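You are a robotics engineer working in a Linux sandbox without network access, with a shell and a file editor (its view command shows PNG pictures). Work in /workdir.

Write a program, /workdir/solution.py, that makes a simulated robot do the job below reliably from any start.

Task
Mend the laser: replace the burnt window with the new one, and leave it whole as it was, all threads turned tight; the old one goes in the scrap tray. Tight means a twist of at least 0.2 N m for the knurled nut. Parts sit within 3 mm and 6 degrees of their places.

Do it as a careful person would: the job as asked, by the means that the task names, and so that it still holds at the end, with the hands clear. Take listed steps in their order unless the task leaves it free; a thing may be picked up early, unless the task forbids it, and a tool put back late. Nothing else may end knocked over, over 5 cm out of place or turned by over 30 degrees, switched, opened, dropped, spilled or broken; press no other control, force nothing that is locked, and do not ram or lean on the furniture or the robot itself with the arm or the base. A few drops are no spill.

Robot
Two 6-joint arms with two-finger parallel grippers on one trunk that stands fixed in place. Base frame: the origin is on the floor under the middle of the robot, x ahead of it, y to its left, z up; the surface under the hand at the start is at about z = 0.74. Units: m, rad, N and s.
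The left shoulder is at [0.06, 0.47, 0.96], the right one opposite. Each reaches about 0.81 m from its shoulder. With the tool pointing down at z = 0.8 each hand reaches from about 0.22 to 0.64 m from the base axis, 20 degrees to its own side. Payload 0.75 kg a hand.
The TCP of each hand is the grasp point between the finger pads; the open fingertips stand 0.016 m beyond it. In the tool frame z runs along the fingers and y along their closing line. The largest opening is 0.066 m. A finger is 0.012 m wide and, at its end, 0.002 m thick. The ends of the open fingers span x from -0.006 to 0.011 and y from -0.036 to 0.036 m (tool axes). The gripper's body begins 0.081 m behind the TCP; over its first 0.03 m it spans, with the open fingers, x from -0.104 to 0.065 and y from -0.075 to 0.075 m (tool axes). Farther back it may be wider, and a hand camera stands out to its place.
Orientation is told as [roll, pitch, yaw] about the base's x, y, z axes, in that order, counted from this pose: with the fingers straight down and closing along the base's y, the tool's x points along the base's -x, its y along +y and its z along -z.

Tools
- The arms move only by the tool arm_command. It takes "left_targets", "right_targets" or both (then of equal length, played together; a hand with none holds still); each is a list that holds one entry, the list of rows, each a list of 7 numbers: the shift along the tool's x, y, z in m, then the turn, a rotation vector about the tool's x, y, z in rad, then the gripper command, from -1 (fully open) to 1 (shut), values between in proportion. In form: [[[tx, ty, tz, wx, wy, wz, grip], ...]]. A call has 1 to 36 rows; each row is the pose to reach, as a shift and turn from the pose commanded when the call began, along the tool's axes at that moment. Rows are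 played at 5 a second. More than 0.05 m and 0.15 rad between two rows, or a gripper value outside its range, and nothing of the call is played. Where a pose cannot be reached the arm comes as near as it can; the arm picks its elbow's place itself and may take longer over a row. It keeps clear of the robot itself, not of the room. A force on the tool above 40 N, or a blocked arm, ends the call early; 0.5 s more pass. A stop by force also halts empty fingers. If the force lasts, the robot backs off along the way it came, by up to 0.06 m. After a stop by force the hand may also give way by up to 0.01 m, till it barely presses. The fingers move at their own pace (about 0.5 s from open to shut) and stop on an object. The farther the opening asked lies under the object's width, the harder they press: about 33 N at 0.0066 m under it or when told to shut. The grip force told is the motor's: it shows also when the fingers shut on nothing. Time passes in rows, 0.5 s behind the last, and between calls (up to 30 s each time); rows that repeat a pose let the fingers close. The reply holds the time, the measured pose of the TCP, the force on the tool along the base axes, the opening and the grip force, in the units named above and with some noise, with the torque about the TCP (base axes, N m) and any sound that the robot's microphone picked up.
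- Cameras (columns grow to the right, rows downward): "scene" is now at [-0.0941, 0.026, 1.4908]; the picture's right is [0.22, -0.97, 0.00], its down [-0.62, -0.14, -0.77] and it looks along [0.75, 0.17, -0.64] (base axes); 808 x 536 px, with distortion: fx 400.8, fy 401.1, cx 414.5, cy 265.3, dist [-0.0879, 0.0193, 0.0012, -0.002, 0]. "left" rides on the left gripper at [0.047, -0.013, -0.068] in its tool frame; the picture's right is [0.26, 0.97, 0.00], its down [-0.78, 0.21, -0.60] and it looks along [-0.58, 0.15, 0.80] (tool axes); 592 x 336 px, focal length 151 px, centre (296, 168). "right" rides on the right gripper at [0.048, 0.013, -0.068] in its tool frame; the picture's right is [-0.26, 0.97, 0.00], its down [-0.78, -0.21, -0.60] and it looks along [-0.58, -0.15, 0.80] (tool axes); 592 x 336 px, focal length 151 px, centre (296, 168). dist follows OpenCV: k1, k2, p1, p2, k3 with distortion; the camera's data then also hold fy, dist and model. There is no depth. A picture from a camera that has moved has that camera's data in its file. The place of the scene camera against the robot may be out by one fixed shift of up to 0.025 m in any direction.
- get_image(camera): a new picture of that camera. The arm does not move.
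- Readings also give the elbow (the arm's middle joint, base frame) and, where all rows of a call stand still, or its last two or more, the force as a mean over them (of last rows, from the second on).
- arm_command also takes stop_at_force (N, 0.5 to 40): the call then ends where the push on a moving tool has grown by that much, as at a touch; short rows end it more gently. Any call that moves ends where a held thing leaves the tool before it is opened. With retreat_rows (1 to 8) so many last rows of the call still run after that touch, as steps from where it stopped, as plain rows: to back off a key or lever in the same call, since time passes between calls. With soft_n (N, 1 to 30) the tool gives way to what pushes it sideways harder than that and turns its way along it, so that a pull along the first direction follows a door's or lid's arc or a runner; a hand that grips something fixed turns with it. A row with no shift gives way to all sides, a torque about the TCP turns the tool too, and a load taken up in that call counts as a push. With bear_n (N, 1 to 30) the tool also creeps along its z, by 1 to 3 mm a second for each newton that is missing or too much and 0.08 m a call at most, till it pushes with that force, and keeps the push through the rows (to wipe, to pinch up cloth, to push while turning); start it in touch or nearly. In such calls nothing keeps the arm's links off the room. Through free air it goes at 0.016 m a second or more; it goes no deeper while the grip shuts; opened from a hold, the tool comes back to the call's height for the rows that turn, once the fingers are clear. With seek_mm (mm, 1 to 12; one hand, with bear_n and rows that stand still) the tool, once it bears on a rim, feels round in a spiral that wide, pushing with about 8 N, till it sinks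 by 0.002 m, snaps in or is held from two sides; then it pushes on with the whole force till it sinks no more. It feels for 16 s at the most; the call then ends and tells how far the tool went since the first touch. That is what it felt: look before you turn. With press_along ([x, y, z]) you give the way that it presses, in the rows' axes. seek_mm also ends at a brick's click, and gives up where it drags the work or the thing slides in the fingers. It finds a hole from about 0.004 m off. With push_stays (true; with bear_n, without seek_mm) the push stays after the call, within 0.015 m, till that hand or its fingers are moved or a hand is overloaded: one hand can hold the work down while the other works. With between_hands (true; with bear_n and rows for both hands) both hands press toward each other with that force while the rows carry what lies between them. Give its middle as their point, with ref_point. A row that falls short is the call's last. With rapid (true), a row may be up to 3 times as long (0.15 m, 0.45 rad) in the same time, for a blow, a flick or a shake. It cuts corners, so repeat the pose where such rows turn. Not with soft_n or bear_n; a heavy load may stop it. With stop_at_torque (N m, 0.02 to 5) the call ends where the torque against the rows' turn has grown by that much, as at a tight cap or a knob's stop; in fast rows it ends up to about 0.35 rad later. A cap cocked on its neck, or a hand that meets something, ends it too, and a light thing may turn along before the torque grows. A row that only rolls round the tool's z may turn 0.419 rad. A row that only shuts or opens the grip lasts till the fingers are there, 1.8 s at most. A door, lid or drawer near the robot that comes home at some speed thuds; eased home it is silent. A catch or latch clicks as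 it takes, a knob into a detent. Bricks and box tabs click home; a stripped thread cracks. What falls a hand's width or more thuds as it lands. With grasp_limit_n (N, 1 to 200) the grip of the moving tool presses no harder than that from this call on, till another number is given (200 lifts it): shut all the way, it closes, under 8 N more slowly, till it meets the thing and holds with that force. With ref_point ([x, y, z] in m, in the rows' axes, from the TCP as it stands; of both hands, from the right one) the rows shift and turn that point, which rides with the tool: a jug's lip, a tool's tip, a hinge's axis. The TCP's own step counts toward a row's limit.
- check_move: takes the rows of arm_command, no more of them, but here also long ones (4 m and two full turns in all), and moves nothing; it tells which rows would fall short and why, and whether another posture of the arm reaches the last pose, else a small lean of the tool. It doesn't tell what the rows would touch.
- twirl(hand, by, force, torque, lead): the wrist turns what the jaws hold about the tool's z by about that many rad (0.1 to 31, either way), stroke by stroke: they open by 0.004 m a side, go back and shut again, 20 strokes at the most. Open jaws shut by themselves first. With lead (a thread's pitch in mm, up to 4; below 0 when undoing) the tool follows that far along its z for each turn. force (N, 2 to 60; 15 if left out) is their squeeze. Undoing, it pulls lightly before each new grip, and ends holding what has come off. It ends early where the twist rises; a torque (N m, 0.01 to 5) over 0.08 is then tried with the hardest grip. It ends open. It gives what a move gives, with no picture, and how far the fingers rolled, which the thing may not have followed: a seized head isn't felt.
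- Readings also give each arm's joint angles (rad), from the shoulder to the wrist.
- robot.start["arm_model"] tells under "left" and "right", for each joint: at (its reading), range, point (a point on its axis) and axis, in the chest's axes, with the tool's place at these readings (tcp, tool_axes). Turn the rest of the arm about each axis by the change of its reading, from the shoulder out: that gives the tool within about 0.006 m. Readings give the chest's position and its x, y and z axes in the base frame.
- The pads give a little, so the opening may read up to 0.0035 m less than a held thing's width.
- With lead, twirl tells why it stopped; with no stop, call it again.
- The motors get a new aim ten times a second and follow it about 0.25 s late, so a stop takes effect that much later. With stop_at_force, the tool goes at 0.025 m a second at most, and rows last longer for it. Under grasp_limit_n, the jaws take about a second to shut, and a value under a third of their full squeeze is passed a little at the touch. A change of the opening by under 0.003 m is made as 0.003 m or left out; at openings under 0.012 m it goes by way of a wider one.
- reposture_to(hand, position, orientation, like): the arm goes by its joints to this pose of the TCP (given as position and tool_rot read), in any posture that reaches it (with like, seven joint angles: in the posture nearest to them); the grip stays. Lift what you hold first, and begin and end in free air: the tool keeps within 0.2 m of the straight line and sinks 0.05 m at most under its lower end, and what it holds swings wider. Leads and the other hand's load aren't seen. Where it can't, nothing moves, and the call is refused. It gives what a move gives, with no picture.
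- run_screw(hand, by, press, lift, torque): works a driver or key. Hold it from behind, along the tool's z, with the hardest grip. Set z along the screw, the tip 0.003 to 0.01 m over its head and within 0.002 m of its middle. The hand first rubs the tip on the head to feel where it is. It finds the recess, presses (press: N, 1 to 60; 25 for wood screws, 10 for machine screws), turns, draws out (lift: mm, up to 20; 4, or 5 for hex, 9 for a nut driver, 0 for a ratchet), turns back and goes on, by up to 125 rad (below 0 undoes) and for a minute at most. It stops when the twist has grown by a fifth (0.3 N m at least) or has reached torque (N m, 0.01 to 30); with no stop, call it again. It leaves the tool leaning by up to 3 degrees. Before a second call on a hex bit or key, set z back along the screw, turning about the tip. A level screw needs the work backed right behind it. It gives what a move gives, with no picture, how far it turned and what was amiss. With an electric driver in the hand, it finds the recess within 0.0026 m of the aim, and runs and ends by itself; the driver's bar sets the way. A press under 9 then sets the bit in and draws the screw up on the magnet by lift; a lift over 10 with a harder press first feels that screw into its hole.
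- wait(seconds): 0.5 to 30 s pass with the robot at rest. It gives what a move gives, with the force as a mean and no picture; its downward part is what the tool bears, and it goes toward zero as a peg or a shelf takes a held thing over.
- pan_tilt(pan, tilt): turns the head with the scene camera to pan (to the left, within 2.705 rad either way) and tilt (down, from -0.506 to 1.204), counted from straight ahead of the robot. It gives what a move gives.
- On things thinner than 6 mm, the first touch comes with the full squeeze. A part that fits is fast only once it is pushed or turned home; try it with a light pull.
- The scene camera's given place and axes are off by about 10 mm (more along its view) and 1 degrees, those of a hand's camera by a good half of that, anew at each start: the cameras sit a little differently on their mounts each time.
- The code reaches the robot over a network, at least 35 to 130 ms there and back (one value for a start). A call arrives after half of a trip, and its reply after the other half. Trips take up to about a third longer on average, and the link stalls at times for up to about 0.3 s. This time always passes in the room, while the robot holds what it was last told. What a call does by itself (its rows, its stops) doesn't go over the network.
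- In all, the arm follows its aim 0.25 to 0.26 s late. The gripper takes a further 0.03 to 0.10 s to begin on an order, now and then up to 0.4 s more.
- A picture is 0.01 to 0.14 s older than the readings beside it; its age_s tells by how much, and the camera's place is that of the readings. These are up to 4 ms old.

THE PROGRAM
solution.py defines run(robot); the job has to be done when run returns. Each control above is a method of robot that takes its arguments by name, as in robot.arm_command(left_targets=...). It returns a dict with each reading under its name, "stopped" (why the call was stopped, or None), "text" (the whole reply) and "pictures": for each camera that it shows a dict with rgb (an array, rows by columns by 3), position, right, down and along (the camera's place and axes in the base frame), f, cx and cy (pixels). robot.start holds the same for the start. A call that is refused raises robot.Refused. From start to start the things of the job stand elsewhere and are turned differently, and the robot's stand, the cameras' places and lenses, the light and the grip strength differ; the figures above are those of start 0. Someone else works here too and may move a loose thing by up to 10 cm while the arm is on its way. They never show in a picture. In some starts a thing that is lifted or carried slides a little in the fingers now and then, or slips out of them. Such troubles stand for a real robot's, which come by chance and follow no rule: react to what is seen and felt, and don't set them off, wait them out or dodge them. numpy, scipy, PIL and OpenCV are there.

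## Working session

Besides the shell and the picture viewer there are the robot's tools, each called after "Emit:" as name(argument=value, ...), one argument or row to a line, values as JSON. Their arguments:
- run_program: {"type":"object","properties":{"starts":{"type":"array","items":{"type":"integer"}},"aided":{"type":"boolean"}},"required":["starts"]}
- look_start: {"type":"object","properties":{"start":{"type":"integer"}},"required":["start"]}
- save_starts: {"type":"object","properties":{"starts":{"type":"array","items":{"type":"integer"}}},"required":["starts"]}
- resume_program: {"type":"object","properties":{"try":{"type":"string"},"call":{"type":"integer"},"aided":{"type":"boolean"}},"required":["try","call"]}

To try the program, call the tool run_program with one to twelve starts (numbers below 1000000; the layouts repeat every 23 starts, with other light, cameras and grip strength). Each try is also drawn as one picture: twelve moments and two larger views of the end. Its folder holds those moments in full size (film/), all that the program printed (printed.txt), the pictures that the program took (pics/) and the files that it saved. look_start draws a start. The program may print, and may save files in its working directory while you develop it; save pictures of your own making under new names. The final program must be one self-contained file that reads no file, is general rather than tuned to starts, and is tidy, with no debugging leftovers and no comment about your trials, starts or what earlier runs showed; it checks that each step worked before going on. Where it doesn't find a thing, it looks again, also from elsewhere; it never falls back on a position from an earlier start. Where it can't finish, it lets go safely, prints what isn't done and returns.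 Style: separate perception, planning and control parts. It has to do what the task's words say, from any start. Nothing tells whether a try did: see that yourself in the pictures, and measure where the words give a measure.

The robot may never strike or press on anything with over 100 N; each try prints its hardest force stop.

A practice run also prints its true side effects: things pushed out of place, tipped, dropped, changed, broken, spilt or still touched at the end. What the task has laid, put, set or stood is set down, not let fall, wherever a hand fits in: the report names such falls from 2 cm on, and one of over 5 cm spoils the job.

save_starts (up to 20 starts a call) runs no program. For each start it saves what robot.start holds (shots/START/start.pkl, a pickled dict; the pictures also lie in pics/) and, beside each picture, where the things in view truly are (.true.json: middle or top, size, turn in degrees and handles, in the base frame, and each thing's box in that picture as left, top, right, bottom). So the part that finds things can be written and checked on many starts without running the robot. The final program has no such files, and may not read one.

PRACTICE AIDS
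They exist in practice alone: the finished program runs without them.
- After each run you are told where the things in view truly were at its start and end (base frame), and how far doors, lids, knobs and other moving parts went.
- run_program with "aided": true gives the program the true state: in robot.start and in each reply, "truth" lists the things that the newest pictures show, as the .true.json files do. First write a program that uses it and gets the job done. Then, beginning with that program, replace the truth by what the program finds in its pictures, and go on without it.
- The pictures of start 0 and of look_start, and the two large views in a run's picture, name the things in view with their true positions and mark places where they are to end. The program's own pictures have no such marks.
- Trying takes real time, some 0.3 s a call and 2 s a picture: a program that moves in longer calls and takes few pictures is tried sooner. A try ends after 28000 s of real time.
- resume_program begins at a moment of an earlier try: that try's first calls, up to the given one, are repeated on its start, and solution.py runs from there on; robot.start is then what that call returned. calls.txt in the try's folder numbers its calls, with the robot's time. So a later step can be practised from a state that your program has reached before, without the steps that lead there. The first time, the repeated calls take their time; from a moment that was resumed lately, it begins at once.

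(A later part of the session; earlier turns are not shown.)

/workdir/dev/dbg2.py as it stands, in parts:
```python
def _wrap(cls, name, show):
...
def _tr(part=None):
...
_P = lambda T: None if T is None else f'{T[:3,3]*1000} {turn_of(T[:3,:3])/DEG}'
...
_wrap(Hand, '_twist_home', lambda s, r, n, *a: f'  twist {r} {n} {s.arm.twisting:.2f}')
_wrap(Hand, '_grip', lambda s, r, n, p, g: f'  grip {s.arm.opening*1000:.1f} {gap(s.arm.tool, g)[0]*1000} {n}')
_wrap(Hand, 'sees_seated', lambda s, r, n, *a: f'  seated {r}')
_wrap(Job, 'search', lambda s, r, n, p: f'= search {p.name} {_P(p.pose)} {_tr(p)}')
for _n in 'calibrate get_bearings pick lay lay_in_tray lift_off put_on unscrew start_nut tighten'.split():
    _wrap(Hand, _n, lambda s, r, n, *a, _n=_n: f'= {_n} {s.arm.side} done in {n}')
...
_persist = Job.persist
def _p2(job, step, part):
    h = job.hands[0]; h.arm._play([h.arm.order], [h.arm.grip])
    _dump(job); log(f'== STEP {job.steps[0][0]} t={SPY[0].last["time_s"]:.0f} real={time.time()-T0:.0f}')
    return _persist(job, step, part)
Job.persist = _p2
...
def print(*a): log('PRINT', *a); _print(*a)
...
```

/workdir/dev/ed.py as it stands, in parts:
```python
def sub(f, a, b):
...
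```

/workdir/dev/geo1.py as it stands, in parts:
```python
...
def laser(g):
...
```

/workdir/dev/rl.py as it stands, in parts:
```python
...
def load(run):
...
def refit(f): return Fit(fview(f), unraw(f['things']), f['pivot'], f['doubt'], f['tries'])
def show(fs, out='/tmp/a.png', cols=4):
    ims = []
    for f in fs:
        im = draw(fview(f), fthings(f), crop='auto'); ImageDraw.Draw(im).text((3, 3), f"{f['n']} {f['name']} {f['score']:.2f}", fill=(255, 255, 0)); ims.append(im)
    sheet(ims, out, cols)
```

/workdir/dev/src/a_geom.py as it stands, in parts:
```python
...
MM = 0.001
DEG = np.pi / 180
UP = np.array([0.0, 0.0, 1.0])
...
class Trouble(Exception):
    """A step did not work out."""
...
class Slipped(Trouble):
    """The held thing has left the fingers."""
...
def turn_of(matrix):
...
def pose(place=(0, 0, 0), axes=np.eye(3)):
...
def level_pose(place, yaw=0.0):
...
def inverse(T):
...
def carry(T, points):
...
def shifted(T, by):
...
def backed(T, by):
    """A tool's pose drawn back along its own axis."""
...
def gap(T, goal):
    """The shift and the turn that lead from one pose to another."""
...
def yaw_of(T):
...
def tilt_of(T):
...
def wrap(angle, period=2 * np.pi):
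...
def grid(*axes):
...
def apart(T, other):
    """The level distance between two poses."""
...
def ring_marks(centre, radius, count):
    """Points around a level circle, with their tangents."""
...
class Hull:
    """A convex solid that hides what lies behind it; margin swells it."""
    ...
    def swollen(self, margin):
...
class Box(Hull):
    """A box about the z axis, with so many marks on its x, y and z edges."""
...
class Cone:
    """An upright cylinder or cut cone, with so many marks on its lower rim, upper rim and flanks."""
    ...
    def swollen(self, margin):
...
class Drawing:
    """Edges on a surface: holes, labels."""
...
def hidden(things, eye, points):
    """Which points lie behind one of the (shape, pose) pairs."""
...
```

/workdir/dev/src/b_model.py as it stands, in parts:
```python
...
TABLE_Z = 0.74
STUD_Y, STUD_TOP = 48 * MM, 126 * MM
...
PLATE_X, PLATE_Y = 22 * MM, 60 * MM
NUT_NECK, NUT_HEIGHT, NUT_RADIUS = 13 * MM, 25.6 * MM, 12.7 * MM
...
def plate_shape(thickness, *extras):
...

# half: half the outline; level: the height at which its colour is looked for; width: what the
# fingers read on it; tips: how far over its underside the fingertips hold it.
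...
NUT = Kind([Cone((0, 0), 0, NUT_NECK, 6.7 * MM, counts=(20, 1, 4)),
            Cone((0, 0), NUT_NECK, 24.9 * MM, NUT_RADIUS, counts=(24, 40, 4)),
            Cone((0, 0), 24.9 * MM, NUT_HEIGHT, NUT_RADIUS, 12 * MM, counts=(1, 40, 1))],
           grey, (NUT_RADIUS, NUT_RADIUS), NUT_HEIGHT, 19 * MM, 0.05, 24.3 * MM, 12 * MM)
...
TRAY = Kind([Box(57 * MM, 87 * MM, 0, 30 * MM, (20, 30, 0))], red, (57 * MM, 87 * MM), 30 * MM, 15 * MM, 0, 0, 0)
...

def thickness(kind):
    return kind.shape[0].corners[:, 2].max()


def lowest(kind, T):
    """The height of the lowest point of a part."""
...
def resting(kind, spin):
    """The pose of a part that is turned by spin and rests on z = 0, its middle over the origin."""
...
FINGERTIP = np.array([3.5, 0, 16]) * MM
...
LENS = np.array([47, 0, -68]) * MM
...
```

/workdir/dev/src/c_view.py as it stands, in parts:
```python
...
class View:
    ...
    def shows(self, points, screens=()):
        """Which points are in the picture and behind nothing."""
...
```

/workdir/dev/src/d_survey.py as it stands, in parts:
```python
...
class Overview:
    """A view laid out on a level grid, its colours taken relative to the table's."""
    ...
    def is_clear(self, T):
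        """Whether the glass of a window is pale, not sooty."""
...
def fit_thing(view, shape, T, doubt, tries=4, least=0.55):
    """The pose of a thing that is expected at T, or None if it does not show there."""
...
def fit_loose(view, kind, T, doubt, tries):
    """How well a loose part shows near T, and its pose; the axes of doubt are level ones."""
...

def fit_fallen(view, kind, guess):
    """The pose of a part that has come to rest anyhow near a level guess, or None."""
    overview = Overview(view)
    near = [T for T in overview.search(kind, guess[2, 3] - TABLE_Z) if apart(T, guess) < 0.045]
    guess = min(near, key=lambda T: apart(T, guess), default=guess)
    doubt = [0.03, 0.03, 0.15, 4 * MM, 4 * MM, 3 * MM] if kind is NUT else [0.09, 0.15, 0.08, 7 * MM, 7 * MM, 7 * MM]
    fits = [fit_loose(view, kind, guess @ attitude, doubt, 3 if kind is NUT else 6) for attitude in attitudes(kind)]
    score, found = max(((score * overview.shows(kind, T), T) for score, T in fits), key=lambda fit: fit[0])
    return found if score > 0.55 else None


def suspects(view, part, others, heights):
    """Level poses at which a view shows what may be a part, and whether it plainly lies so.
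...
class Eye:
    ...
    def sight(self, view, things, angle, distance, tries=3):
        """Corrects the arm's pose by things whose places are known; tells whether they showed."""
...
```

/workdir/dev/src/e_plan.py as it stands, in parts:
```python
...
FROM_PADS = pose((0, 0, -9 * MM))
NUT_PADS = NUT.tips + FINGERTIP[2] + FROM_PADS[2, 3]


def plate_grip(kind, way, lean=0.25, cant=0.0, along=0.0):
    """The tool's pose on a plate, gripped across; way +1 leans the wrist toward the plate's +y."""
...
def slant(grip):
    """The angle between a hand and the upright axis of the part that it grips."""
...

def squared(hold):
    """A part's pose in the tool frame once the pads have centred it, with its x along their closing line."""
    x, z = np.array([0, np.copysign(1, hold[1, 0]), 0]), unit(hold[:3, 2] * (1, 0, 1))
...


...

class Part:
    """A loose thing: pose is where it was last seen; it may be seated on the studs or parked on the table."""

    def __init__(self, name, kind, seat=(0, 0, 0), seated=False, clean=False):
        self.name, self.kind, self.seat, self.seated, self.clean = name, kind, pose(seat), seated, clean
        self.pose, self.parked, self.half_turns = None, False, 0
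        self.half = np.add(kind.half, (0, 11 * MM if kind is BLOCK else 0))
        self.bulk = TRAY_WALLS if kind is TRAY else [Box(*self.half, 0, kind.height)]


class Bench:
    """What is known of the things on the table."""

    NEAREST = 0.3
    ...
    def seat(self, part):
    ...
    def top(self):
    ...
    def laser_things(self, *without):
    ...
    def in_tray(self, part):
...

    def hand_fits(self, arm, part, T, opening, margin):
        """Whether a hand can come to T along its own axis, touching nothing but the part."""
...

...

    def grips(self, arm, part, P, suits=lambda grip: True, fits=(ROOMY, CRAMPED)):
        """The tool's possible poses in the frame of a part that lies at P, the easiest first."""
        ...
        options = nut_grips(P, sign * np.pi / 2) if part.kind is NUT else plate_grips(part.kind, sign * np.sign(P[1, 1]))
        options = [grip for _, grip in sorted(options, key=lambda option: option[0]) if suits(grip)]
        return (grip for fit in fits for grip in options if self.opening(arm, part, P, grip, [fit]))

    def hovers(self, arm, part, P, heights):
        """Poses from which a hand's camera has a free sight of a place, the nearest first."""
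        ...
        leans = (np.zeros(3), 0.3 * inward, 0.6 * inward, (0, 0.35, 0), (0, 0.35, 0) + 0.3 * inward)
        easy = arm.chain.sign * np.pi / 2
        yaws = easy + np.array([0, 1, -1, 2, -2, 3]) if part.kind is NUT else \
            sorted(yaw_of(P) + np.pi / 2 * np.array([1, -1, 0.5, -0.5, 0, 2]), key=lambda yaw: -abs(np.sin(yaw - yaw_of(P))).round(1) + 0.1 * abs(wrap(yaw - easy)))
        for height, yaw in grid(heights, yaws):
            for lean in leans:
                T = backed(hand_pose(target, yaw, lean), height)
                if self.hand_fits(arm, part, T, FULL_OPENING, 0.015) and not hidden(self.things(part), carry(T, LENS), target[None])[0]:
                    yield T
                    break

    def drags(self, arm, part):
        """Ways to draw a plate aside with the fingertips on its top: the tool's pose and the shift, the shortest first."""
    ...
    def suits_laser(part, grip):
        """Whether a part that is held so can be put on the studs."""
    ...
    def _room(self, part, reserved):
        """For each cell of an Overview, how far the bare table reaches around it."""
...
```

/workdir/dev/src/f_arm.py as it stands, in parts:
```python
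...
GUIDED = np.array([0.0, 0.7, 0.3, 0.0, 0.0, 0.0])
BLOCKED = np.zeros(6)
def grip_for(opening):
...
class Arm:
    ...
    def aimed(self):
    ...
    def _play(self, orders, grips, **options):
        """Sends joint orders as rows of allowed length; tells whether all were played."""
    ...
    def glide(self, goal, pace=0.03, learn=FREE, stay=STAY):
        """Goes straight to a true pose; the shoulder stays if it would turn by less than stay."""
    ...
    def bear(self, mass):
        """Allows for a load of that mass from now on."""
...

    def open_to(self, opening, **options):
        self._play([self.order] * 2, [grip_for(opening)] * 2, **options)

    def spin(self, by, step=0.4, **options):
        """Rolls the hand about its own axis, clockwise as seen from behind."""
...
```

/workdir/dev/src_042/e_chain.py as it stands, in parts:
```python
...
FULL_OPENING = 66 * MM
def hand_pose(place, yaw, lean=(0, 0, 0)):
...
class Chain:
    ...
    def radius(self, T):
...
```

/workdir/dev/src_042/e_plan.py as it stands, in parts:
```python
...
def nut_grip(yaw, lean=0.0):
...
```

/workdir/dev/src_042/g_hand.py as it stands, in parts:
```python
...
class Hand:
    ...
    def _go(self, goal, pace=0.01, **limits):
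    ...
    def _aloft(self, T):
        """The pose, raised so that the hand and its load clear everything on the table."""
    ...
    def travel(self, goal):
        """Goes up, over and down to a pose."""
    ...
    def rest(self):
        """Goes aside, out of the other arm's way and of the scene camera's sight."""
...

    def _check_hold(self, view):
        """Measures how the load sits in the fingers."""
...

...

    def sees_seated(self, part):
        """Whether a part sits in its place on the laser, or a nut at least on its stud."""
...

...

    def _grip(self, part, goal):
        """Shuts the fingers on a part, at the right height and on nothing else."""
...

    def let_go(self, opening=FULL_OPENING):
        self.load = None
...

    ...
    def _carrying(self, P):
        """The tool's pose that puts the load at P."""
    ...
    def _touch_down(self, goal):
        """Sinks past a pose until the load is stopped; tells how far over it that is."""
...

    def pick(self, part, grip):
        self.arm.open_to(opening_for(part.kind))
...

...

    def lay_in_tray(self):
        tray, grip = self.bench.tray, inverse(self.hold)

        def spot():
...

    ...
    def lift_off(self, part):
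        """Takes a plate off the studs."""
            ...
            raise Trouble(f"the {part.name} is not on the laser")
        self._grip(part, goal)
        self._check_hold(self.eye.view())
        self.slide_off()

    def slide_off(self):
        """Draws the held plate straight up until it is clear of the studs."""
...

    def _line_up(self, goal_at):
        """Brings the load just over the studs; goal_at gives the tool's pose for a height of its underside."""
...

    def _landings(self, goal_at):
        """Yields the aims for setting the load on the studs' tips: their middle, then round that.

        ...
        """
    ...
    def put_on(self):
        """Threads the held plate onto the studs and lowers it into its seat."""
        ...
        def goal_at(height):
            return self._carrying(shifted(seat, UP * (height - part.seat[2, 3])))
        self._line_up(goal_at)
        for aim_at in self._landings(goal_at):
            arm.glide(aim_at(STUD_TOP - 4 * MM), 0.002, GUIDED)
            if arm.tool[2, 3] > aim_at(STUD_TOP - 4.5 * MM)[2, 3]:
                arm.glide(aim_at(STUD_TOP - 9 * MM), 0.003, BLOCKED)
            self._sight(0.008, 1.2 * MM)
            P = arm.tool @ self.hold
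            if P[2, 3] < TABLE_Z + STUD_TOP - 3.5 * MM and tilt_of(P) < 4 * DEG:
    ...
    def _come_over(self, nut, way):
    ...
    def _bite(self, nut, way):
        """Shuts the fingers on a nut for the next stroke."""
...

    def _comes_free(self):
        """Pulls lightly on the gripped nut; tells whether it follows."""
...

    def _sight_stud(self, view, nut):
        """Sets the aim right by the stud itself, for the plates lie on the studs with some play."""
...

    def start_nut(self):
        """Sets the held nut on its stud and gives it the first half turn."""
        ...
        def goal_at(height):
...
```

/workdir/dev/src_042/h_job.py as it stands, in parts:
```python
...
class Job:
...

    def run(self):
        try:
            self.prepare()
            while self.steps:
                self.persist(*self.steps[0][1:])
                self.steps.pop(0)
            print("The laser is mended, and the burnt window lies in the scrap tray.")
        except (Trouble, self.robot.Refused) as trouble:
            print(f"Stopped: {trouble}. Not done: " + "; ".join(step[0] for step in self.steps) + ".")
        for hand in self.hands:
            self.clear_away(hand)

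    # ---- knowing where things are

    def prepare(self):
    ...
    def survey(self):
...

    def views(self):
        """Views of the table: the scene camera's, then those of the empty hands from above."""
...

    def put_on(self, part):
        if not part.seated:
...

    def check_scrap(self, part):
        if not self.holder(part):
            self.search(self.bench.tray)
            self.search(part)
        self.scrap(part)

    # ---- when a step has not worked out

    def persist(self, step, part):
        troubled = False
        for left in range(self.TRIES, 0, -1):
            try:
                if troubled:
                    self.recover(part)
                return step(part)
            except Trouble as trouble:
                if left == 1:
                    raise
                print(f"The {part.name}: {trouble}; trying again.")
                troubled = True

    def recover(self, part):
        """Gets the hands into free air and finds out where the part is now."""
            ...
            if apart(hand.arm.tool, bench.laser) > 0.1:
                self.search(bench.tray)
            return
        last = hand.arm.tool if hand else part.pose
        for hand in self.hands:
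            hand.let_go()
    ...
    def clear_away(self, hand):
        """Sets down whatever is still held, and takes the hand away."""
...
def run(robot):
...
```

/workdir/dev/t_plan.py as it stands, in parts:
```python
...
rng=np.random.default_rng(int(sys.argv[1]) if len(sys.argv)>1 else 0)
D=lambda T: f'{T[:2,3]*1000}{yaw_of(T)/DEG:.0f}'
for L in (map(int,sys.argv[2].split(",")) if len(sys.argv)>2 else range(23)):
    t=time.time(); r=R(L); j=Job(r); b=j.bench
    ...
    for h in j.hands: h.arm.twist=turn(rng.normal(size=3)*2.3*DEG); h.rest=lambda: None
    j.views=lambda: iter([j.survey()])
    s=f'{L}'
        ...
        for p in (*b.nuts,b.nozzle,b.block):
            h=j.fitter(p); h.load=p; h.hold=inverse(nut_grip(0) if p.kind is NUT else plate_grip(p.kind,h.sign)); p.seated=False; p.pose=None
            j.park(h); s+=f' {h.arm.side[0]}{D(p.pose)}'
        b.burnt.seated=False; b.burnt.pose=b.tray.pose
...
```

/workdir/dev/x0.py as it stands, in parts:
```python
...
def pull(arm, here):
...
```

```bash
cd /workdir; cat > /tmp/e1.py <<'EOF'
exec(open('/workdir/dev/ed.py').read())
# ---- arm
sub('f_arm.py', '''    def open_to(self, opening, **options):
        self._play([self.order] * 2, [grip_for(opening)] * 2, **options)
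''', '''    def open_to(self, opening):
        """Moves the fingers. A stop by force halts them and eases the arm, so they get a second order."""
        try:
            self._play([self.order] * 2, [grip_for(opening)] * 2)
        except Blocked:
            self._play([self.order] * 2, [grip_for(opening)] * 2)
''')
# ---- plan
sub('e_plan.py', '''        easy = arm.chain.sign * np.pi / 2
        yaws = easy + np.array([0, 1, -1, 2, -2, 3]) if part.kind is NUT else \\
            sorted(yaw_of(P) + np.pi / 2 * np.array([1, -1, 0.5, -0.5, 0, 2]), key=lambda yaw: -abs(np.sin(yaw - yaw_of(P))).round(1) + 0.1 * abs(wrap(yaw - easy)))
        for height, yaw in grid(heights, yaws):
            for lean in leans:
                T = backed(hand_pose(target, yaw, lean), height)
                if self.hand_fits(arm, part, T, FULL_OPENING, 0.015) and not hidden(self.things(part), carry(T, LENS), target[None])[0]:
                    yield T
                    break
''', '''        for height, swing in grid(heights, (0, -1.1, 1.1, -2.2, 2.2, 3.1)):
            for lean in leans:
                T = backed(hand_pose(target, arm.chain.sign * (np.pi / 2 + swing), lean), height)
                in_sight = not hidden(self.things(part), carry(T, LENS), target[None]).any()
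                if in_sight and self.hand_fits(arm, part, T, FULL_OPENING, 0.015):
                    yield T
                    break
''')
sub('e_plan.py', '''def squared(hold):''', '''def ways_down(kind, grip):
    """The attitudes in which a hand can set a part down: upright or nearly, else a nut on its side."""
    spins = (0, 0.12, -0.12, np.pi / 2, -np.pi / 2) if kind is NUT else (0,)
    return [A for A in (resting(kind, (spin, 0, 0)) for spin in spins) if slant(A @ grip) < STEEPEST]


def settled(P):
    """The pose that a part takes when it is let go at P."""
    return level_pose((*P[:2, 3], P[2, 3]), yaw_of(P)) if tilt_of(P) < 0.2 else P


def squared(hold):''')
sub('e_plan.py', '''NUT_PADS = NUT.tips + FINGERTIP[2] + FROM_PADS[2, 3]
''', '''NUT_PADS = NUT.tips + FINGERTIP[2] + FROM_PADS[2, 3]
# How far a hand that is at the table may lean.
STEEPEST = 0.95
''')
# ---- hand
s = open('/workdir/dev/src/g_hand.py').read()
def between(a, b, new):
    global s
    i = s.index(a); j = s.index(b, i)
    s = s[:i] + new + s[j:]
between('    def _check_hold(self, view):', '    def sees_seated(', '''    def views_of(self, part, P, heights):
        """Views of a place, from one side after another."""
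        for T in self.bench.hovers(self.arm, part, P, heights):
            self.arm.open_to(FULL_OPENING)
            self.travel(T)
            yield self.eye.view()

    def _check_hold(self, view):
        """Measures how the load sits in the fingers."""
        kind, tool = self.load.kind, self.arm.tool
        if abs(self.arm.opening - kind.width) > 4 * MM:
            raise Slipped("it is not in the fingers")
        doubt = np.array([0.012, 0.002, 0.001, 0.5 * MM, 2 * MM, 3 * MM] if kind is NUT else
                         [0.06, 0.015, 0.015, MM, 3 * MM, 3 * MM])
        for widening, least in ((1, 0.55), (3, 0.55), (1, 0.42)):
            seen = fit_thing(view, kind.shape, tool @ self.hold, doubt * widening, 4 * widening, least)
            if seen is not None:
                self.hold = inverse(tool) @ seen
                view.screens += swollen([(kind.shape, seen)], 1.5 * MM)
                return view
        raise Trouble("it does not show between the fingers")

    def _sight(self, angle=0.012, distance=2.5 * MM, without=None, needed=True):
        """Corrects the hand's pose by the laser, and measures the hold on its load."""
        view = self._check_hold(self.eye.view()) if self.load else self.eye.view()
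        things = self.bench.laser_things(self.load, without)
        if not self.eye.sight(view, things, angle, distance) and needed:
            if not self.eye.sight(view, things, 2 * angle, 2 * distance, 6):
                raise Trouble("the laser does not show under the hand")
        return view

    def _find(self, part, distance, angle):
        """Measures the pose of a part near where it was last seen."""
        view = self._check_hold(self.eye.view()) if self.load else self.eye.view()
        view.screens += self.bench.laser_things(part)
        tipping = 0.01 if part.kind in (NUT, TRAY) else 0.04
        score, seen = fit_loose(view, part.kind, part.pose, [tipping, tipping, angle, distance, distance, 3 * MM], 8)
        if score < 0.55 or not (part.kind is TRAY or Overview(view).shows(part.kind, seen)):
            raise Trouble(f"the {part.name} is not where it was")
        part.pose = seen

''')
between('    def _grip(self, part, goal):', '    def let_go(', '''    def _grip(self, part, goal, opening):
        """Shuts the fingers on a part, at the right height and on nothing else."""
        arm = self.arm
        for _ in range(3):
            self._go(goal, 0.005, height=MM)
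            if abs(arm.tool[2, 3] - goal[2, 3]) < 2 * MM and apart(arm.tool, goal) < 4 * MM:
                arm.open_to(0)
                if abs(arm.opening - part.kind.width) < 2.5 * MM and abs(arm.tool[2, 3] - goal[2, 3]) < 2.3 * MM:
                    self.load, self.hold = part, squared(inverse(arm.tool) @ part.pose)
                    arm.bear(part.kind.mass)
                    return
                too_wide = arm.opening > part.kind.width + 2.5 * MM
                arm.open_to(opening)
                goal = shifted(goal, UP * 1.5 * MM * too_wide)
            arm.glide(backed(goal, 0.012), 0.005)
        raise Trouble(f"the fingers do not get a hold of the {part.name}")

''')
between('    def pick(self, part, grip):', '    def lay_in_tray(', '''    def _close_in(self, part, grip, opening):
        """Brings the hand to just short of its pose on a loose part, measuring that part on the way."""
        self.arm.open_to(opening)
        self.travel(backed(part.pose @ grip, 0.08))
        expected = part.pose
        self._find(part, 10 * MM, 0.08)
        if apart(part.pose, expected) > 0.015 and not self.bench.hand_fits(self.arm, part, part.pose @ grip, opening, 0):
            raise Trouble(f"the {part.name} has been moved")
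        self._go(backed(part.pose @ grip, 0.03), near=3 * MM, height=4 * MM)
        self._find(part, 3 * MM, 0.02)

    def pick(self, part, grip):
        opening = self.bench.opening(self.arm, part, part.pose, grip)
        self._close_in(part, grip, opening)
        self._grip(part, part.pose @ grip, opening)
        part.parked = False
        if part.kind is not NUT and apart(part.pose, self.bench.laser) < 0.01:
            return self.slide_off()
        self.arm.glide(shifted(self.arm.tool, UP * 0.02), 0.005)
        self._check_hold(self.eye.view())
        part.pose = None

    def drag(self, part, press, shift):
        """Draws a plate along the table with the fingertips on its top."""
        arm, grip = self.arm, inverse(part.pose) @ press
        self._close_in(part, grip, Bench.PRESS_OPENING)
        self._go(shifted(part.pose @ grip, UP * 5 * MM), 0.005, near=2 * MM, height=2.5 * MM)
        self._touch_down(part.pose @ grip)
        pressing = shifted(part.pose @ grip, UP * (arm.tool[2, 3] - (part.pose @ grip)[2, 3] - 8 * MM))
        part.pose, part.parked = shifted(part.pose, shift), False
        arm.glide(shifted(pressing, shift), 0.005, BLOCKED)
        arm.glide(backed(part.pose @ grip, 0.03), 0.008)

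    def lay(self, spot):
        """Sets the load down at a pose, lets go and sees that it stays there."""
        part, arm = self.load, self.arm
        self.travel(shifted(self._carrying(spot), UP * 0.03))
        self._check_hold(self.eye.view())
        self._go(shifted(self._carrying(spot), UP * 0.01), near=3 * MM, height=4 * MM)
        if self._touch_down(self._carrying(spot)) > 8 * MM:
            raise Trouble(f"something lies under the {part.name}")
        part.pose, goal = settled(pose((*(arm.tool @ self.hold)[:2, 3], spot[2, 3]), spot[:3, :3])), self._carrying(spot)
        self.let_go(part.kind.width + Bench.ROOMY[0])
        arm.glide(backed(goal, 0.045), 0.008)
        self._find(part, 5 * MM, 0.04)
        part.parked = tilt_of(part.pose) < 0.3

''')
s = s.replace('''        self._grip(part, goal)
        self._check_hold(self.eye.view())
        self.slide_off()''', '''        self._grip(part, goal, FULL_OPENING)
        self._check_hold(self.eye.view())
        self.slide_off()''')
between('    def _line_up(self, goal_at):', '    def _landings(', '')
s = s.replace('''        self._line_up(goal_at)
        for aim_at in self._landings(goal_at):
            arm.glide(aim_at(STUD_TOP - 4 * MM), 0.002, GUIDED)
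            if arm.tool[2, 3] > aim_at(STUD_TOP - 4.5 * MM)[2, 3]:
                arm.glide(aim_at(STUD_TOP - 9 * MM), 0.003, BLOCKED)
            self._sight(0.008, 1.2 * MM)
''', '''        self._line_up_plate(goal_at)
        for aim_at in self._landings(goal_at):
            arm.glide(aim_at(STUD_TOP - 4 * MM), 0.002, GUIDED)
            if arm.tool[2, 3] > aim_at(STUD_TOP - 4.5 * MM)[2, 3]:
                arm.glide(aim_at(STUD_TOP - 9 * MM), 0.003, BLOCKED)
            self._check_hold(self.eye.view())
''')
s = s.replace('''    def _landings(self, goal_at):''', '''    def _line_up_plate(self, goal_at):
        """Brings a plate over the studs; goal_at gives the tool's pose for a height of its underside.

        The laser is sighted from beside it, where the plate does not hide it.
        """
        aside = np.array([-0.035, 0, 0])
        self.travel(self._aloft(shifted(goal_at(STUD_TOP + 0.03), aside)))
        self._check_hold(self.eye.view())
        self._go(shifted(goal_at(STUD_TOP + 0.02), aside), near=3 * MM, height=4 * MM)
        self._sight(0.02, 4 * MM)
        self._go(shifted(goal_at(STUD_TOP + 0.012), aside / 2), 0.005, near=2 * MM, height=3 * MM)
        self._sight(0.008, 1.5 * MM, needed=False)
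        self._go(goal_at(STUD_TOP + 0.008), 0.005, near=1.2 * MM, height=2.5 * MM)
        self._sight(0.003, MM, needed=False)

    def _landings(self, goal_at):''')
between('    def _comes_free(self):', '    def _sight_stud(', '''    def _comes_free(self, height, pull):
        """Whether the gripped nut rises from a height by more than its thread allows, if need be under a light pull."""
        arm, free = self.arm, height + 2.2 * MM
        start = shifted(arm.aimed, UP * (arm.tool[2, 3] - arm.aimed[2, 3]))
        if arm.tool[2, 3] > free or not pull:
            return arm.tool[2, 3] > free
        with suppress(Blocked):
            arm.glide(shifted(start, UP * 7 * MM), 0.004, BLOCKED, 0)
        if arm.tool[2, 3] > free:
            return True
        with suppress(Blocked):
            arm.glide(start, 0.005, BLOCKED, 0)
        return False

    def unscrew(self, nut):
        arm = self.arm
        self._come_over(nut, -1)
        for _ in range(24):
            self._bite(nut, -1)
            height = arm.tool[2, 3]
            arm.spin(-self.STROKE)
            nut.half_turns += 1
            if nut.half_turns > 8 and self._comes_free(height, nut.half_turns > 10):
                pads = (arm.tool @ inverse(FROM_PADS))[:3, 3]
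                self.load, self.hold = nut, squared(inverse(arm.tool) @ pose(pads - UP * NUT_PADS))
                arm.glide(shifted(arm.aimed, UP * 0.03), 0.004, GUIDED)
                self._check_hold(self.eye.view())
                nut.seated, nut.pose = False, None
                return
            arm.open_to(self.STROKE_OPENING)
            arm.spin(self.STROKE)
        raise Trouble(f"the {nut.name} does not come off")

''')
s = s.replace('''    def start_nut(self):''', '''    def _line_up_nut(self, goal_at):
        """Brings a nut over its stud; goal_at gives the tool's pose for a height of its underside."""
        self.travel(self._aloft(goal_at(STUD_TOP + 0.03)))
        self._go(goal_at(STUD_TOP + 0.03), near=4 * MM, height=5 * MM)
        self._sight_stud(self._sight(0.02, 4 * MM), self.load)
        self._go(goal_at(STUD_TOP + 0.012), 0.005, near=2 * MM, height=3 * MM)
        self._sight(0.015, 3 * MM)
        self._go(goal_at(STUD_TOP + 0.006), 0.005, near=1.2 * MM, height=2.5 * MM)
        self._sight(0.008, 1.2 * MM)

    def start_nut(self):''')
s = s.replace('''        self._line_up(goal_at)
        for aim_at in self._landings(goal_at):
            arm.glide(aim_at(STUD_TOP - 3''', '''        self._line_up_nut(goal_at)
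        for aim_at in self._landings(goal_at):
            arm.glide(aim_at(STUD_TOP - 3''')
open('/workdir/dev/src/g_hand.py', 'w').write(s)
EOF
python3 /tmp/e1.py; grep -n "opening_for\|_line_up\|find_part" dev/src/*.py
```

```text
dev/src/g_hand.py:281:    def _line_up_plate(self, goal_at):
dev/src/g_hand.py:320:        self._line_up_plate(goal_at)
dev/src/g_hand.py:408:    def _line_up_nut(self, goal_at):
dev/src/g_hand.py:426:        self._line_up_nut(goal_at)
dev/src/h_job.py:71:            found = find_part(view, part, bench.solids(part, bench.tray))
```

```bash
cd /workdir; cat > /tmp/e2.py <<'EOF'
exec(open('/workdir/dev/ed.py').read())
def between(f, a, b, new):
    p = '/workdir/dev/src/' + f; s = open(p).read()
    i = s.index(a); j = s.index(b, i)
    open(p, 'w').write(s[:i] + new + s[j:])
between('b_model.py', '# half: half the outline', 'def thickness(', '''# bulk: hulls that enclose it; half: half the outline; level: the height at which its colour is looked
# for; width: what the fingers read on it; tips: how far over its underside the fingertips hold it.
Kind = namedtuple("Kind", "shape bulk colour half height level mass width tips")
NUT = Kind([Cone((0, 0), 0, NUT_NECK, 6.7 * MM, counts=(20, 1, 4)),
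            Cone((0, 0), NUT_NECK, 24.9 * MM, NUT_RADIUS, counts=(24, 40, 4)),
            Cone((0, 0), 24.9 * MM, NUT_HEIGHT, NUT_RADIUS, 12 * MM, counts=(1, 40, 1))],
           [Box(NUT_RADIUS, NUT_RADIUS, 0, NUT_HEIGHT)],
           grey, (NUT_RADIUS, NUT_RADIUS), NUT_HEIGHT, 19 * MM, 0.05, 24.3 * MM, 12 * MM)
NOZZLE = Kind(plate_shape(7.2 * MM, Cone((0, 0), 7.2 * MM, 35.2 * MM, 16 * MM, 6.7 * MM)),
              [Box(PLATE_X, PLATE_Y, 0, 7.2 * MM), Box(16 * MM, 16 * MM, 0, 35.2 * MM)],
              copper, (PLATE_X, PLATE_Y), 35.2 * MM, 5 * MM, 0.5, 43.5 * MM, 2.5 * MM)
BLOCK = Kind(plate_shape(14.8 * MM),
             [Box(PLATE_X, PLATE_Y + 11 * MM, 0, 14.8 * MM)],
             grey, (PLATE_X, PLATE_Y), 14.8 * MM, 8 * MM, 0.25, 43.5 * MM, 4.5 * MM)
WINDOW = Kind(plate_shape(13 * MM, Drawing(ring_marks((0, 0, 13 * MM), 14.5 * MM, 16))),
              [Box(PLATE_X, PLATE_Y, 0, 13 * MM)],
              blue, (PLATE_X, PLATE_Y), 13 * MM, 7 * MM, 0.2, 43.5 * MM, 5 * MM)
TRAY = Kind([Box(57 * MM, 87 * MM, 0, 30 * MM, (20, 30, 0))],
            [Hull(grid(xs, ys, (0, 30)) * MM, 0) for side in (-1, 1)
             for xs, ys in (((50 * side, 57 * side), (-87, 87)), ((-57, 57), (80 * side, 87 * side)))],
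            red, (57 * MM, 87 * MM), 30 * MM, 15 * MM, 0, 0, 0)
NUT_CORNERS = np.vstack([ring_marks((0, 0, z), radius, 24)[0] for z, radius in
                         ((0, 6.7 * MM), (NUT_NECK, NUT_RADIUS), (NUT_HEIGHT, NUT_RADIUS))])


''')
between('e_plan.py', 'class Part:', 'class Bench:', '''class Part:
    """A thing that can be moved: pose is where it was last seen, seat its place on the laser."""

    def __init__(self, name, kind, seat=(0, 0, 0), seated=False, clean=False):
        self.name, self.kind, self.seat, self.seated, self.clean = name, kind, pose(seat), seated, clean
        self.pose, self.half_turns = None, 0
        self.half = np.max([hull.corners[:, :2] for hull in kind.bulk], axis=(0, 1))


''')
p = '/workdir/dev/src/e_plan.py'; s = open(p).read(); s = s.replace('p.bulk', 'p.kind.bulk'); open(p, 'w').write(s)
sub('e_plan.py', '''    def hand_fits(self''', '''    def on_table(self, part):
        return part.pose is not None and lowest(part.kind, part.pose) < TABLE_Z + 0.04

    def hand_fits(self''')
sub('g_hand.py', '''        part.parked = False
''', '')
sub('g_hand.py', '''        part.parked = tilt_of(part.pose) < 0.3
''', '')
sub('g_hand.py', '''part.pose, part.parked = shifted(part.pose, shift), False''', '''part.pose = shifted(part.pose, shift)''')
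between('g_hand.py', '    def views_of(', '    def _check_hold(', '''    def look_from(self, T):
        self.arm.open_to(FULL_OPENING)
        self.travel(T)
        return self.eye.view()

''')
between('h_job.py', '    def run(self):', '    # ---- knowing', '''    def run(self):
        try:
            self.prepare()
            while self.steps:
                self.persist(*self.steps[0])
                self.steps.pop(0)
            print("The laser is mended, and the burnt window lies in the scrap tray.")
        except (Trouble, self.robot.Refused) as trouble:
            print(f"Stopped: {trouble}. Not done: " + "; ".join(step[0] for step in self.steps) + ".")
        for hand in self.hands:
            self.clear_away(hand)

''')
between('h_job.py', '    def views(self):', '    def put_on(self, part):', '''    def hand_views(self, part, P, heights):
        """Views of a place from the empty hands, the nearer one first."""
        for hand in self.nearest_first(P):
            for T in () if hand.load else self.bench.hovers(hand.arm, part, P, heights):
                yield self.alone(hand).look_from(T)

    def views(self, part, last):
        """Views of the table: the scene camera's, then the hands' of the last known place and of hidden ones."""
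        yield self.survey()
        x, y = self.bench.laser[:2, 3]
        places = [last[:2, 3], (0.26, 0.15), (0.26, -0.15), (x + 0.07, y - 0.12), (x + 0.07, y + 0.13), (0.4, 0.42), (0.4, -0.42)]
        for P in sorted((pose((*place, TABLE_Z)) for place in places), key=lambda P: apart(P, last)):
            yield from itertools.islice(self.hand_views(part, P, (0.2, 0.26)), 1)

    def inspect(self, part, guess):
        """The pose of a part near a guess, however it lies; None if it is not there."""
        for view in itertools.islice(self.hand_views(part, guess, (0.08, 0.13, 0.2)), 3):
            view.screens += self.bench.things(part)
            found = fit_fallen(view, part, guess)
            if found is not None:
                return found
        return None

    def search(self, part, last=None):
        """Finds out where a part lies, looking first at what is nearest to its last known place."""
        bench, rejected = self.bench, []
        near_laser = last is not None and part is not bench.tray and apart(last, bench.laser) < 0.12
        heights = (0, bench.stack, STUD_TOP) if near_laser else (0,)
        for view in self.views(part, bench.laser if last is None else last):
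            for guess, plain in suspects(view, part, bench.things(part, bench.tray), heights):
                if not plain and any(np.linalg.norm(gap(guess, other)[0]) < 0.02 for other in rejected):
                    continue
                found = guess if plain else self.inspect(part, guess)
                if found is not None:
                    part.pose = found
                    return
                rejected.append(guess)
        raise Trouble(f"the {part.name} is nowhere to be seen")

    # ---- who does what

    def nearest_first(self, P):
        return sorted(self.hands, key=lambda hand: hand.arm.chain.radius(P) - 0.02 * hand.sign)

    def fitter(self, part):
        """The hand that is nearest to a part's seat."""
        return self.nearest_first(self.bench.seat(part))[0]

    def alone(self, hand):
        for other in self.hands:
            if other is not hand:
                other.rest()
        return hand

    def holder(self, part):
        return next((hand for hand in self.hands if hand.load is part), None)

    def laser_grip(self, part, P):
        """A grip on a part at P with which its fitter can also put it on the studs."""
        return next(self.bench.grips(self.fitter(part).arm, part, P, self.bench.suits_laser), None)

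    def any_grip(self, part, P, suits=lambda part, grip: True):
        """The nearest hand that can get at a part at P, and its grip."""
        choices = ((hand, grip) for hand in self.nearest_first(P) for grip in self.bench.grips(hand.arm, part, P, suits))
        return next(choices, None)

    def draw_out(self, part):
        """Draws a plate to where a hand can get at it."""
        for hand in self.nearest_first(part.pose) if part.kind is not NUT else ():
            for press, shift in self.bench.drags(hand.arm, part):
                if self.any_grip(part, shifted(part.pose, 0.7 * shift)):
                    self.alone(hand).drag(part, press, shift)
                    return self.search(part, part.pose)
        raise Trouble(f"no hand can get at the {part.name}")

    def get_hold(self, part):
        """The hand that holds a part, after picking it up if need be."""
        if not self.holder(part) and not self.any_grip(part, part.pose):
            self.draw_out(part)
        if not self.holder(part):
            choice = self.any_grip(part, part.pose)
            if choice is None:
                raise Trouble(f"no hand can get at the {part.name}")
            self.alone(choice[0]).pick(part, choice[1])
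        return self.holder(part)

    def reserved(self):
        """The spots that the heavy plates will need when they come off."""
        bench, taken = self.bench, []
        for plate in (plate for plate in (bench.nozzle, bench.block) if plate.seated):
            fitter = self.fitter(plate)
            spots = bench.spots(fitter.arm, plate, plate_grip(plate.kind, fitter.sign), taken)
            taken = taken + [(plate.half, spot) for spot in itertools.islice(spots, 1)]
        return taken

    def park(self, hand):
        """Sets a hand's load down where its fitter can take it, or a nut where it can be turned upright."""
        part, grip = hand.load, inverse(hand.hold)
        for attitude in ways_down(part.kind, grip):
            for reserved in (self.reserved(), []):
                for spot in self.bench.spots(hand.arm, part, grip, reserved, self.fitter(part) is not hand, attitude):
                    if tilt_of(spot) < 0.2 and self.laser_grip(part, settled(spot)) is not None:
                        return hand.lay(spot)
                    if tilt_of(spot) > 0.2 and self.any_grip(part, spot, lambda _, other: slant(other) < STEEPEST):
                        return hand.lay(spot)
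        raise Trouble(f"there is no room for the {part.name}")

    def is_ready(self, part):
        return self.bench.on_table(part) and self.laser_grip(part, part.pose) is not None

    def make_ready(self, part):
        """Moves a loose part by way of the table until its fitter can take it."""
        for _ in range(5):
            if not self.holder(part) and self.is_ready(part):
                return
            self.park(self.get_hold(part))
        raise Trouble(f"the {part.name} lies awkwardly")

    def fetch(self, part):
        """Gets a loose part into the hand that fits it."""
        fitter = self.fitter(part)
        if fitter.load is not part or not self.bench.suits_laser(part, inverse(fitter.hold)):
            self.make_ready(part)
            self.alone(fitter).pick(part, self.laser_grip(part, part.pose))
        return fitter

    # ---- the steps

    def lay_ready(self, part):
        """Moves a part within reach of its fitter, unless the whole laser is still in the way."""
        if self.holder(part) or self.any_grip(part, part.pose):
            self.make_ready(part)
        self.survey()

    def take_off(self, part):
        if part.seated:
            hand = self.alone(self.fitter(part))
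            hand.unscrew(part) if part.kind is NUT else hand.lift_off(part)
        self.make_ready(part)

    def scrap(self, part):
        if part.seated:
            self.alone(self.fitter(part)).lift_off(part)
        if self.holder(part) or not self.bench.in_tray(part):
            self.get_hold(part).lay_in_tray()

''')
between('h_job.py', '    def check_scrap(', '    def recover(', '''    def check_scrap(self, part):
        if not self.holder(part):
            self.search(self.bench.tray)
            self.search(part, part.pose)
        self.scrap(part)

    # ---- when a step has not worked out

    def persist(self, name, step, part):
        for attempt in range(self.TRIES):
            try:
                if attempt:
                    self.recover(part)
                return step(part)
            except Trouble as trouble:
                if attempt == self.TRIES - 1:
                    raise
                print(f"Could not yet {name}: {trouble}.")

''')
sub('h_job.py', '''            self.search(bench.tray)
            self.search(part)

    def clear''', '''            self.search(bench.tray)
            self.search(part, last)

    def clear''')
sub('e_plan.py', 'suits=lambda grip: True, fits=(ROOMY, CRAMPED)):', 'suits):')
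sub('e_plan.py', '''if suits(grip)]
        return (grip for fit in fits for''', '''if suits(part, grip)]
        return (grip for fit in (self.ROOMY, self.CRAMPED) for''')
sub('d_survey.py', '''def fit_fallen(view, kind, guess):
    """The pose of a part that has come to rest anyhow near a level guess, or None."""
    overview = Overview(view)
''', '''def fit_fallen(view, part, guess):
    """The pose of a part that has come to rest anyhow near a level guess, or None."""
    overview, kind = Overview(view), part.kind
''')
sub('d_survey.py', '''    return found if score > 0.55 else None


def suspects''', '''    return found if score > 0.55 and (not part.clean or overview.is_clear(found)) else None


def suspects''')
EOF
python3 /tmp/e2.py; python3 - <<'EOF'
import re
p='/workdir/dev/dbg.py'; s=open(p).read()
s=s.replace("_wrap(Hand, '_grip', lambda s, r, n, p, g:", "_wrap(Hand, '_grip', lambda s, r, n, p, g, o:")
s=s.replace("_wrap(Job, 'search', lambda s, r, n, p:", "_wrap(Job, 'inspect', lambda s, r, n, p, g: f'= inspect {_P(g)} -> {_P(r)} {_tr(p)}')\n_wrap(Job, 'search', lambda s, r, n, p, *a:")
s=s.replace("'calibrate get_bearings pick lay", "'calibrate get_bearings drag pick lay")
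open(p,'w').write(s)
p='/workdir/dev/dbg2.py'; s=open(p).read()
s=s.replace("def _p2(job, step, part):", "def _p2(job, name, step, part):").replace("_persist(job, step, part)", "_persist(job, name, step, part)")
open(p,'w').write(s)
p='/workdir/dev/t_plan.py'; s=open(p).read()
s=s.replace("j.views=lambda: iter([j.survey()])", "j.views=lambda *a: iter([j.survey()]); j.inspect=lambda p,g: (print('INSPECT',p.name,D(g)), g)[1]")
s=s.replace("nut_grip(0)", "(hand_pose(UP*NUT_PADS,0)@FROM_PADS)")
s=s.replace("    try:\n        def pick", "    for h in j.hands: h.drag=lambda p,T,sh: print('DRAG')\n    try:\n        def pick")
open(p,'w').write(s)
EOF
grep -n "_raw\|_NAMES" dev/dbg.py | head -3; dev/mk.sh && time python3 dev/t_plan.py 0
```

```text
0 e[-2.  5.] e[ 6. -1.] | r [ 556. -144.]-45 lean[15. -0.] al1 > l[400. 440.]90 r[ 340. -150.]-90 l[320. 320.]0 l[330. 140.]0 | l [300. -30.]-180 lean[-25.  -0.] al-7 4s
INSPECT scrap tray [450. 285.]0
1 e[2. 5.] e[6. 0.] | r [ 509. -221.]-5 lean[-25.  -0.] al-7 > l[420. 440.]90 r[ 350. -140.]-90 l[320. 320.]0 l[330. 140.]0 | l [300. -30.]-0 lean[-25.   0.] al7 4s
2 e[0. 5.] e[-1.  1.] | r [ 321. -172.]-33 lean[-10.   0.] al5 > l[440. 440.]90 r[ 440. -150.]-90 l[330. 320.]0 l[330. 140.]0 | l [310.  10.]90 lean[-25.   0.] al-11 4s
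3 e[-2.  4.] e[2. 0.] | r [ 498. -104.]-81 lean[-0. 10.] al14 > l[400. 440.]90 r[ 340. -150.]-90 l[330. 320.]0 l[330. 140.]0 | l [300. -30.]-0 lean[-25.   0.] al7 5s
4 e[-3.  5.] e[ 5. -2.] | r [ 444. -180.]-46 lean[-25.   0.] al7 > l[440. 440.]90 r[ 370. -130.]-90 l[330. 320.]0 l[330. 140.]0 | l [300. -30.]-180 lean[-25.  -0.] al-7 4s
5 e[-2.  3.] e[ 5. -2.] | r [ 425. -213.]54 lean[-25.  -0.] al-7 > l[300. 150.]90 l[300. 220.]90 l[370. 320.]0 l[380. 130.]0 | l [300. -30.]-0 lean[-25.   0.] al7 4s
6 e[2. 4.] e[ 4. -2.] | r [537. -62.]-87 lean[-39.  -0.] al-9 > l[300. 150.]90 l[300. 220.]90 l[370. 320.]0 l[380. 130.]0 | l [300. -30.]-0 lean[-25.   0.] al7 4s
7 e[-4.  3.] e[1. 2.] | r [ 510. -221.]-61 lean[-25.   0.] al7 > l[440. 440.]90 r[ 430. -140.]-90 l[320. 320.]0 l[320. 140.]0 | l [300. -30.]-180 lean[-25.  -0.] al-7 4s
8 e[-2.  4.] e[ 2. -1.] | r [519. -36.]71 lean[-25.  10.] al7 > l[380. 240.]90 l[340. 420.]90 l[320. 310.]0 l[310. 140.]0 | l [300. -30.]-180 lean[-25.  -0.] al-7 4s
INSPECT scrap tray [450. 285.]0
9 e[2. 5.] e[ 1. -1.] > l[430. 440.]90 r[ 340. -210.]-90 l[330. 310.]0 l[320. 140.]0 | l [341. -83.]13 lean[-39.   0.] al9 4s
10 e[-3.  4.] e[ 2. -1.] | r [ 329. -260.]35 lean[-25.  -0.] al-7 > l[440. 440.]90 r[ 460. -180.]-90 l[330. 320.]0 l[330. 140.]0 | l [300. -30.]-0 lean[-25.   0.] al7 4s
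INSPECT new window [ 393. -183.]30
11 e[-4.  6.] e[4. 0.] | r [ 393. -183.]30 lean[-25.  -0.] al-7 > l[440. 440.]90 r[ 450. -300.]-90 l[320. 320.]0 l[330. 140.]0 | l [300. -30.]-0 lean[-25.   0.] al7 4s
INSPECT scrap tray [453. 282.]0
12 e[5. 2.] e[ 5. -0.] | r [ 547. -178.]-21 lean[-25.  -0.] al-7 > l[440. 440.]90 r[ 430. -140.]-90 l[330. 320.]0 l[330. 140.]0 | l [300. -30.]-0 lean[-25.   0.] al7 4s
13 e[-1.  5.] e[ 1. -1.] | r [ 404. -288.]-2 lean[-25.  -0.] al-7 > l[440. 440.]90 r[ 430. -140.]-90 l[330. 320.]0 l[330. 140.]0 | l [300. -30.]-0 lean[-25.   0.] al7 4s
14 e[-5.  3.] e[ 7. -1.] | r [556. -62.]-7 lean[-52.  -0.] al-11 > l[300. 150.]90 l[300. 220.]90 l[370. 320.]0 l[380. 130.]0 | l [300. -30.]-0 lean[-25.   0.] al7 4s
15 e[ 0. -1.] e[ 2. -0.] | r [ 425. -187.]-77 lean[-25.  -0.] al-7 > l[400. 440.]90 r[ 300. -150.]-90 l[330. 320.]0 l[330. 140.]0 | l [300. -30.]-0 lean[-25.   0.] al7 4s
16 e[-7.  4.] e[ 5. -3.] | r [ 310. -220.]53 lean[-25.  -0.] al-7 > l[440. 440.]90 r[ 370. -120.]-90 l[320. 320.]0 l[320. 140.]0 | l [300. -30.]-0 lean[-25.   0.] al7 4s
17 e[-3.  4.] e[ 3. -1.] | r [324. -64.]24 lean[-25.  -0.] al-7 > l[370. 150.]90 r[ 440. -150.]-90 l[440. 450.]-90 l[330. 270.]0 | l [300. 100.]-0 lean[-25.   0.] al7 10s
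18 e[-2.  4.] e[ 1. -1.] | r [ 303. -157.]-45 lean[-25.   0.] al7 > l[440. 440.]90 r[ 340. -260.]-90 l[330. 330.]0 l[320. 160.]0 | l [300. -10.]-180 lean[-25.  -0.] al-7 4s
INSPECT scrap tray [453. 285.]0
19 e[5. 5.] e[-0. -0.] > l[440. 440.]90 r[ 340. -140.]-90 l[330. 330.]0 l[320. 160.]0 | l [292. -16.]31 lean[-25.  -0.] al11 4s
20 e[-2.  2.] e[ 1. -1.] > l[340. 440.]90 l[330. 140.]90 l[330. 250.]0 TROUBLE there is no room for the air jet block 5s
21 e[-3.  4.] e[ 4. -3.] > l[380. 290.]90 l[380. 360.]90 l[390. 190.]0 l[300. 160.]0 | l [337.  -4.]-31 lean[-25.   0.] al7 4s
22 e[-1.  5.] e[ 6. -4.] | r [ 444. -298.]45 lean[-25.  -0.] al-7 > l[400. 440.]90 r[ 370. -130.]-90 l[330. 320.]0 l[330. 140.]0 | l [300. -30.]-0 lean[-25.   0.] al7 4s
real	1m42.754s
user	2m8.947s
sys	0m1.876s
```

```bash
cd /workdir; grep -n "def find_part" -A22 dev/src_042/d_survey.py; cat > /tmp/t20.py <<'EOF'
import sys; sys.argv=['x','0','20']
src=open('/workdir/dev/t_plan.py').read()
src=src.replace("for L in (","for _ in range(40): rng.normal(size=3)\nfor L in (")
src=src.replace("j.park(h); s+=","print(p.name,[D(T) for _,T in j.reserved()]); j.park(h); s+=")
exec(src)
print(D(b.new.pose), D(b.tray.pose), [turn_of(h.arm.twist)/DEG for h in j.hands])
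room=b._room(b.block,[])
img=np.clip(room/0.05*255,0,255).astype(np.uint8)[::-1,::-1]
cv2.imwrite('/tmp/a.png',cv2.resize(img,None,fx=3,fy=3,interpolation=cv2.INTER_NEAREST))
EOF
python3 /tmp/t20.py
```

```text
87:def find_part(view, part, others):
88-    """Searches a whole view for a loose part; others are the solids known to be elsewhere."""
89-    view.screens += [([solid.swollen(5 * MM) for solid in shape], T) for shape, T in others]
90-    overview, kind = Overview(view), part.kind
91-    guesses = overview.search(kind)
92-    if part.pose is not None:
93-        guesses.sort(key=lambda guess: apart(guess, part.pose))
94-    for guess in guesses:
95-        if kind is not NUT and part.pose is not None and guess[:3, 0] @ part.pose[:3, 0] < 0:
96-            guess = guess @ HALF_TURN
97-        found = fit_thing(view, kind.shape, guess, [0.04, 0.06, 0.001 if kind is NUT else 0.08, 6 * MM, 6 * MM, 4 * MM], 6)
98-        if found is not None and (kind is not WINDOW or overview.is_clear(found) == part.clean):
99-            return level_pose((*found[:2, 3], TABLE_Z), yaw_of(found))
100-    return None
101-
102-
103-class Scout:
104-    """The scene camera, set right by the laser."""
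105-
106-    def __init__(self, robot):
107-        self.robot, self.error = robot, np.eye(4)
108-
109-    def view(self):
left nut ['[330. 150.]0', '[330. 320.]0']
right nut ['[330. 150.]0', '[330. 320.]0']
nozzle ['[330. 260.]0']
air jet block []
20 e[-2.  2.] e[ 1. -1.] > l[340. 440.]90 l[330. 140.]90 l[330. 250.]0 TROUBLE there is no room for the air jet block 5s
[313. -14.]-48 [446. 382.]-2 [array([2., 2., 0.]), array([-3., -0., -2.])]
```

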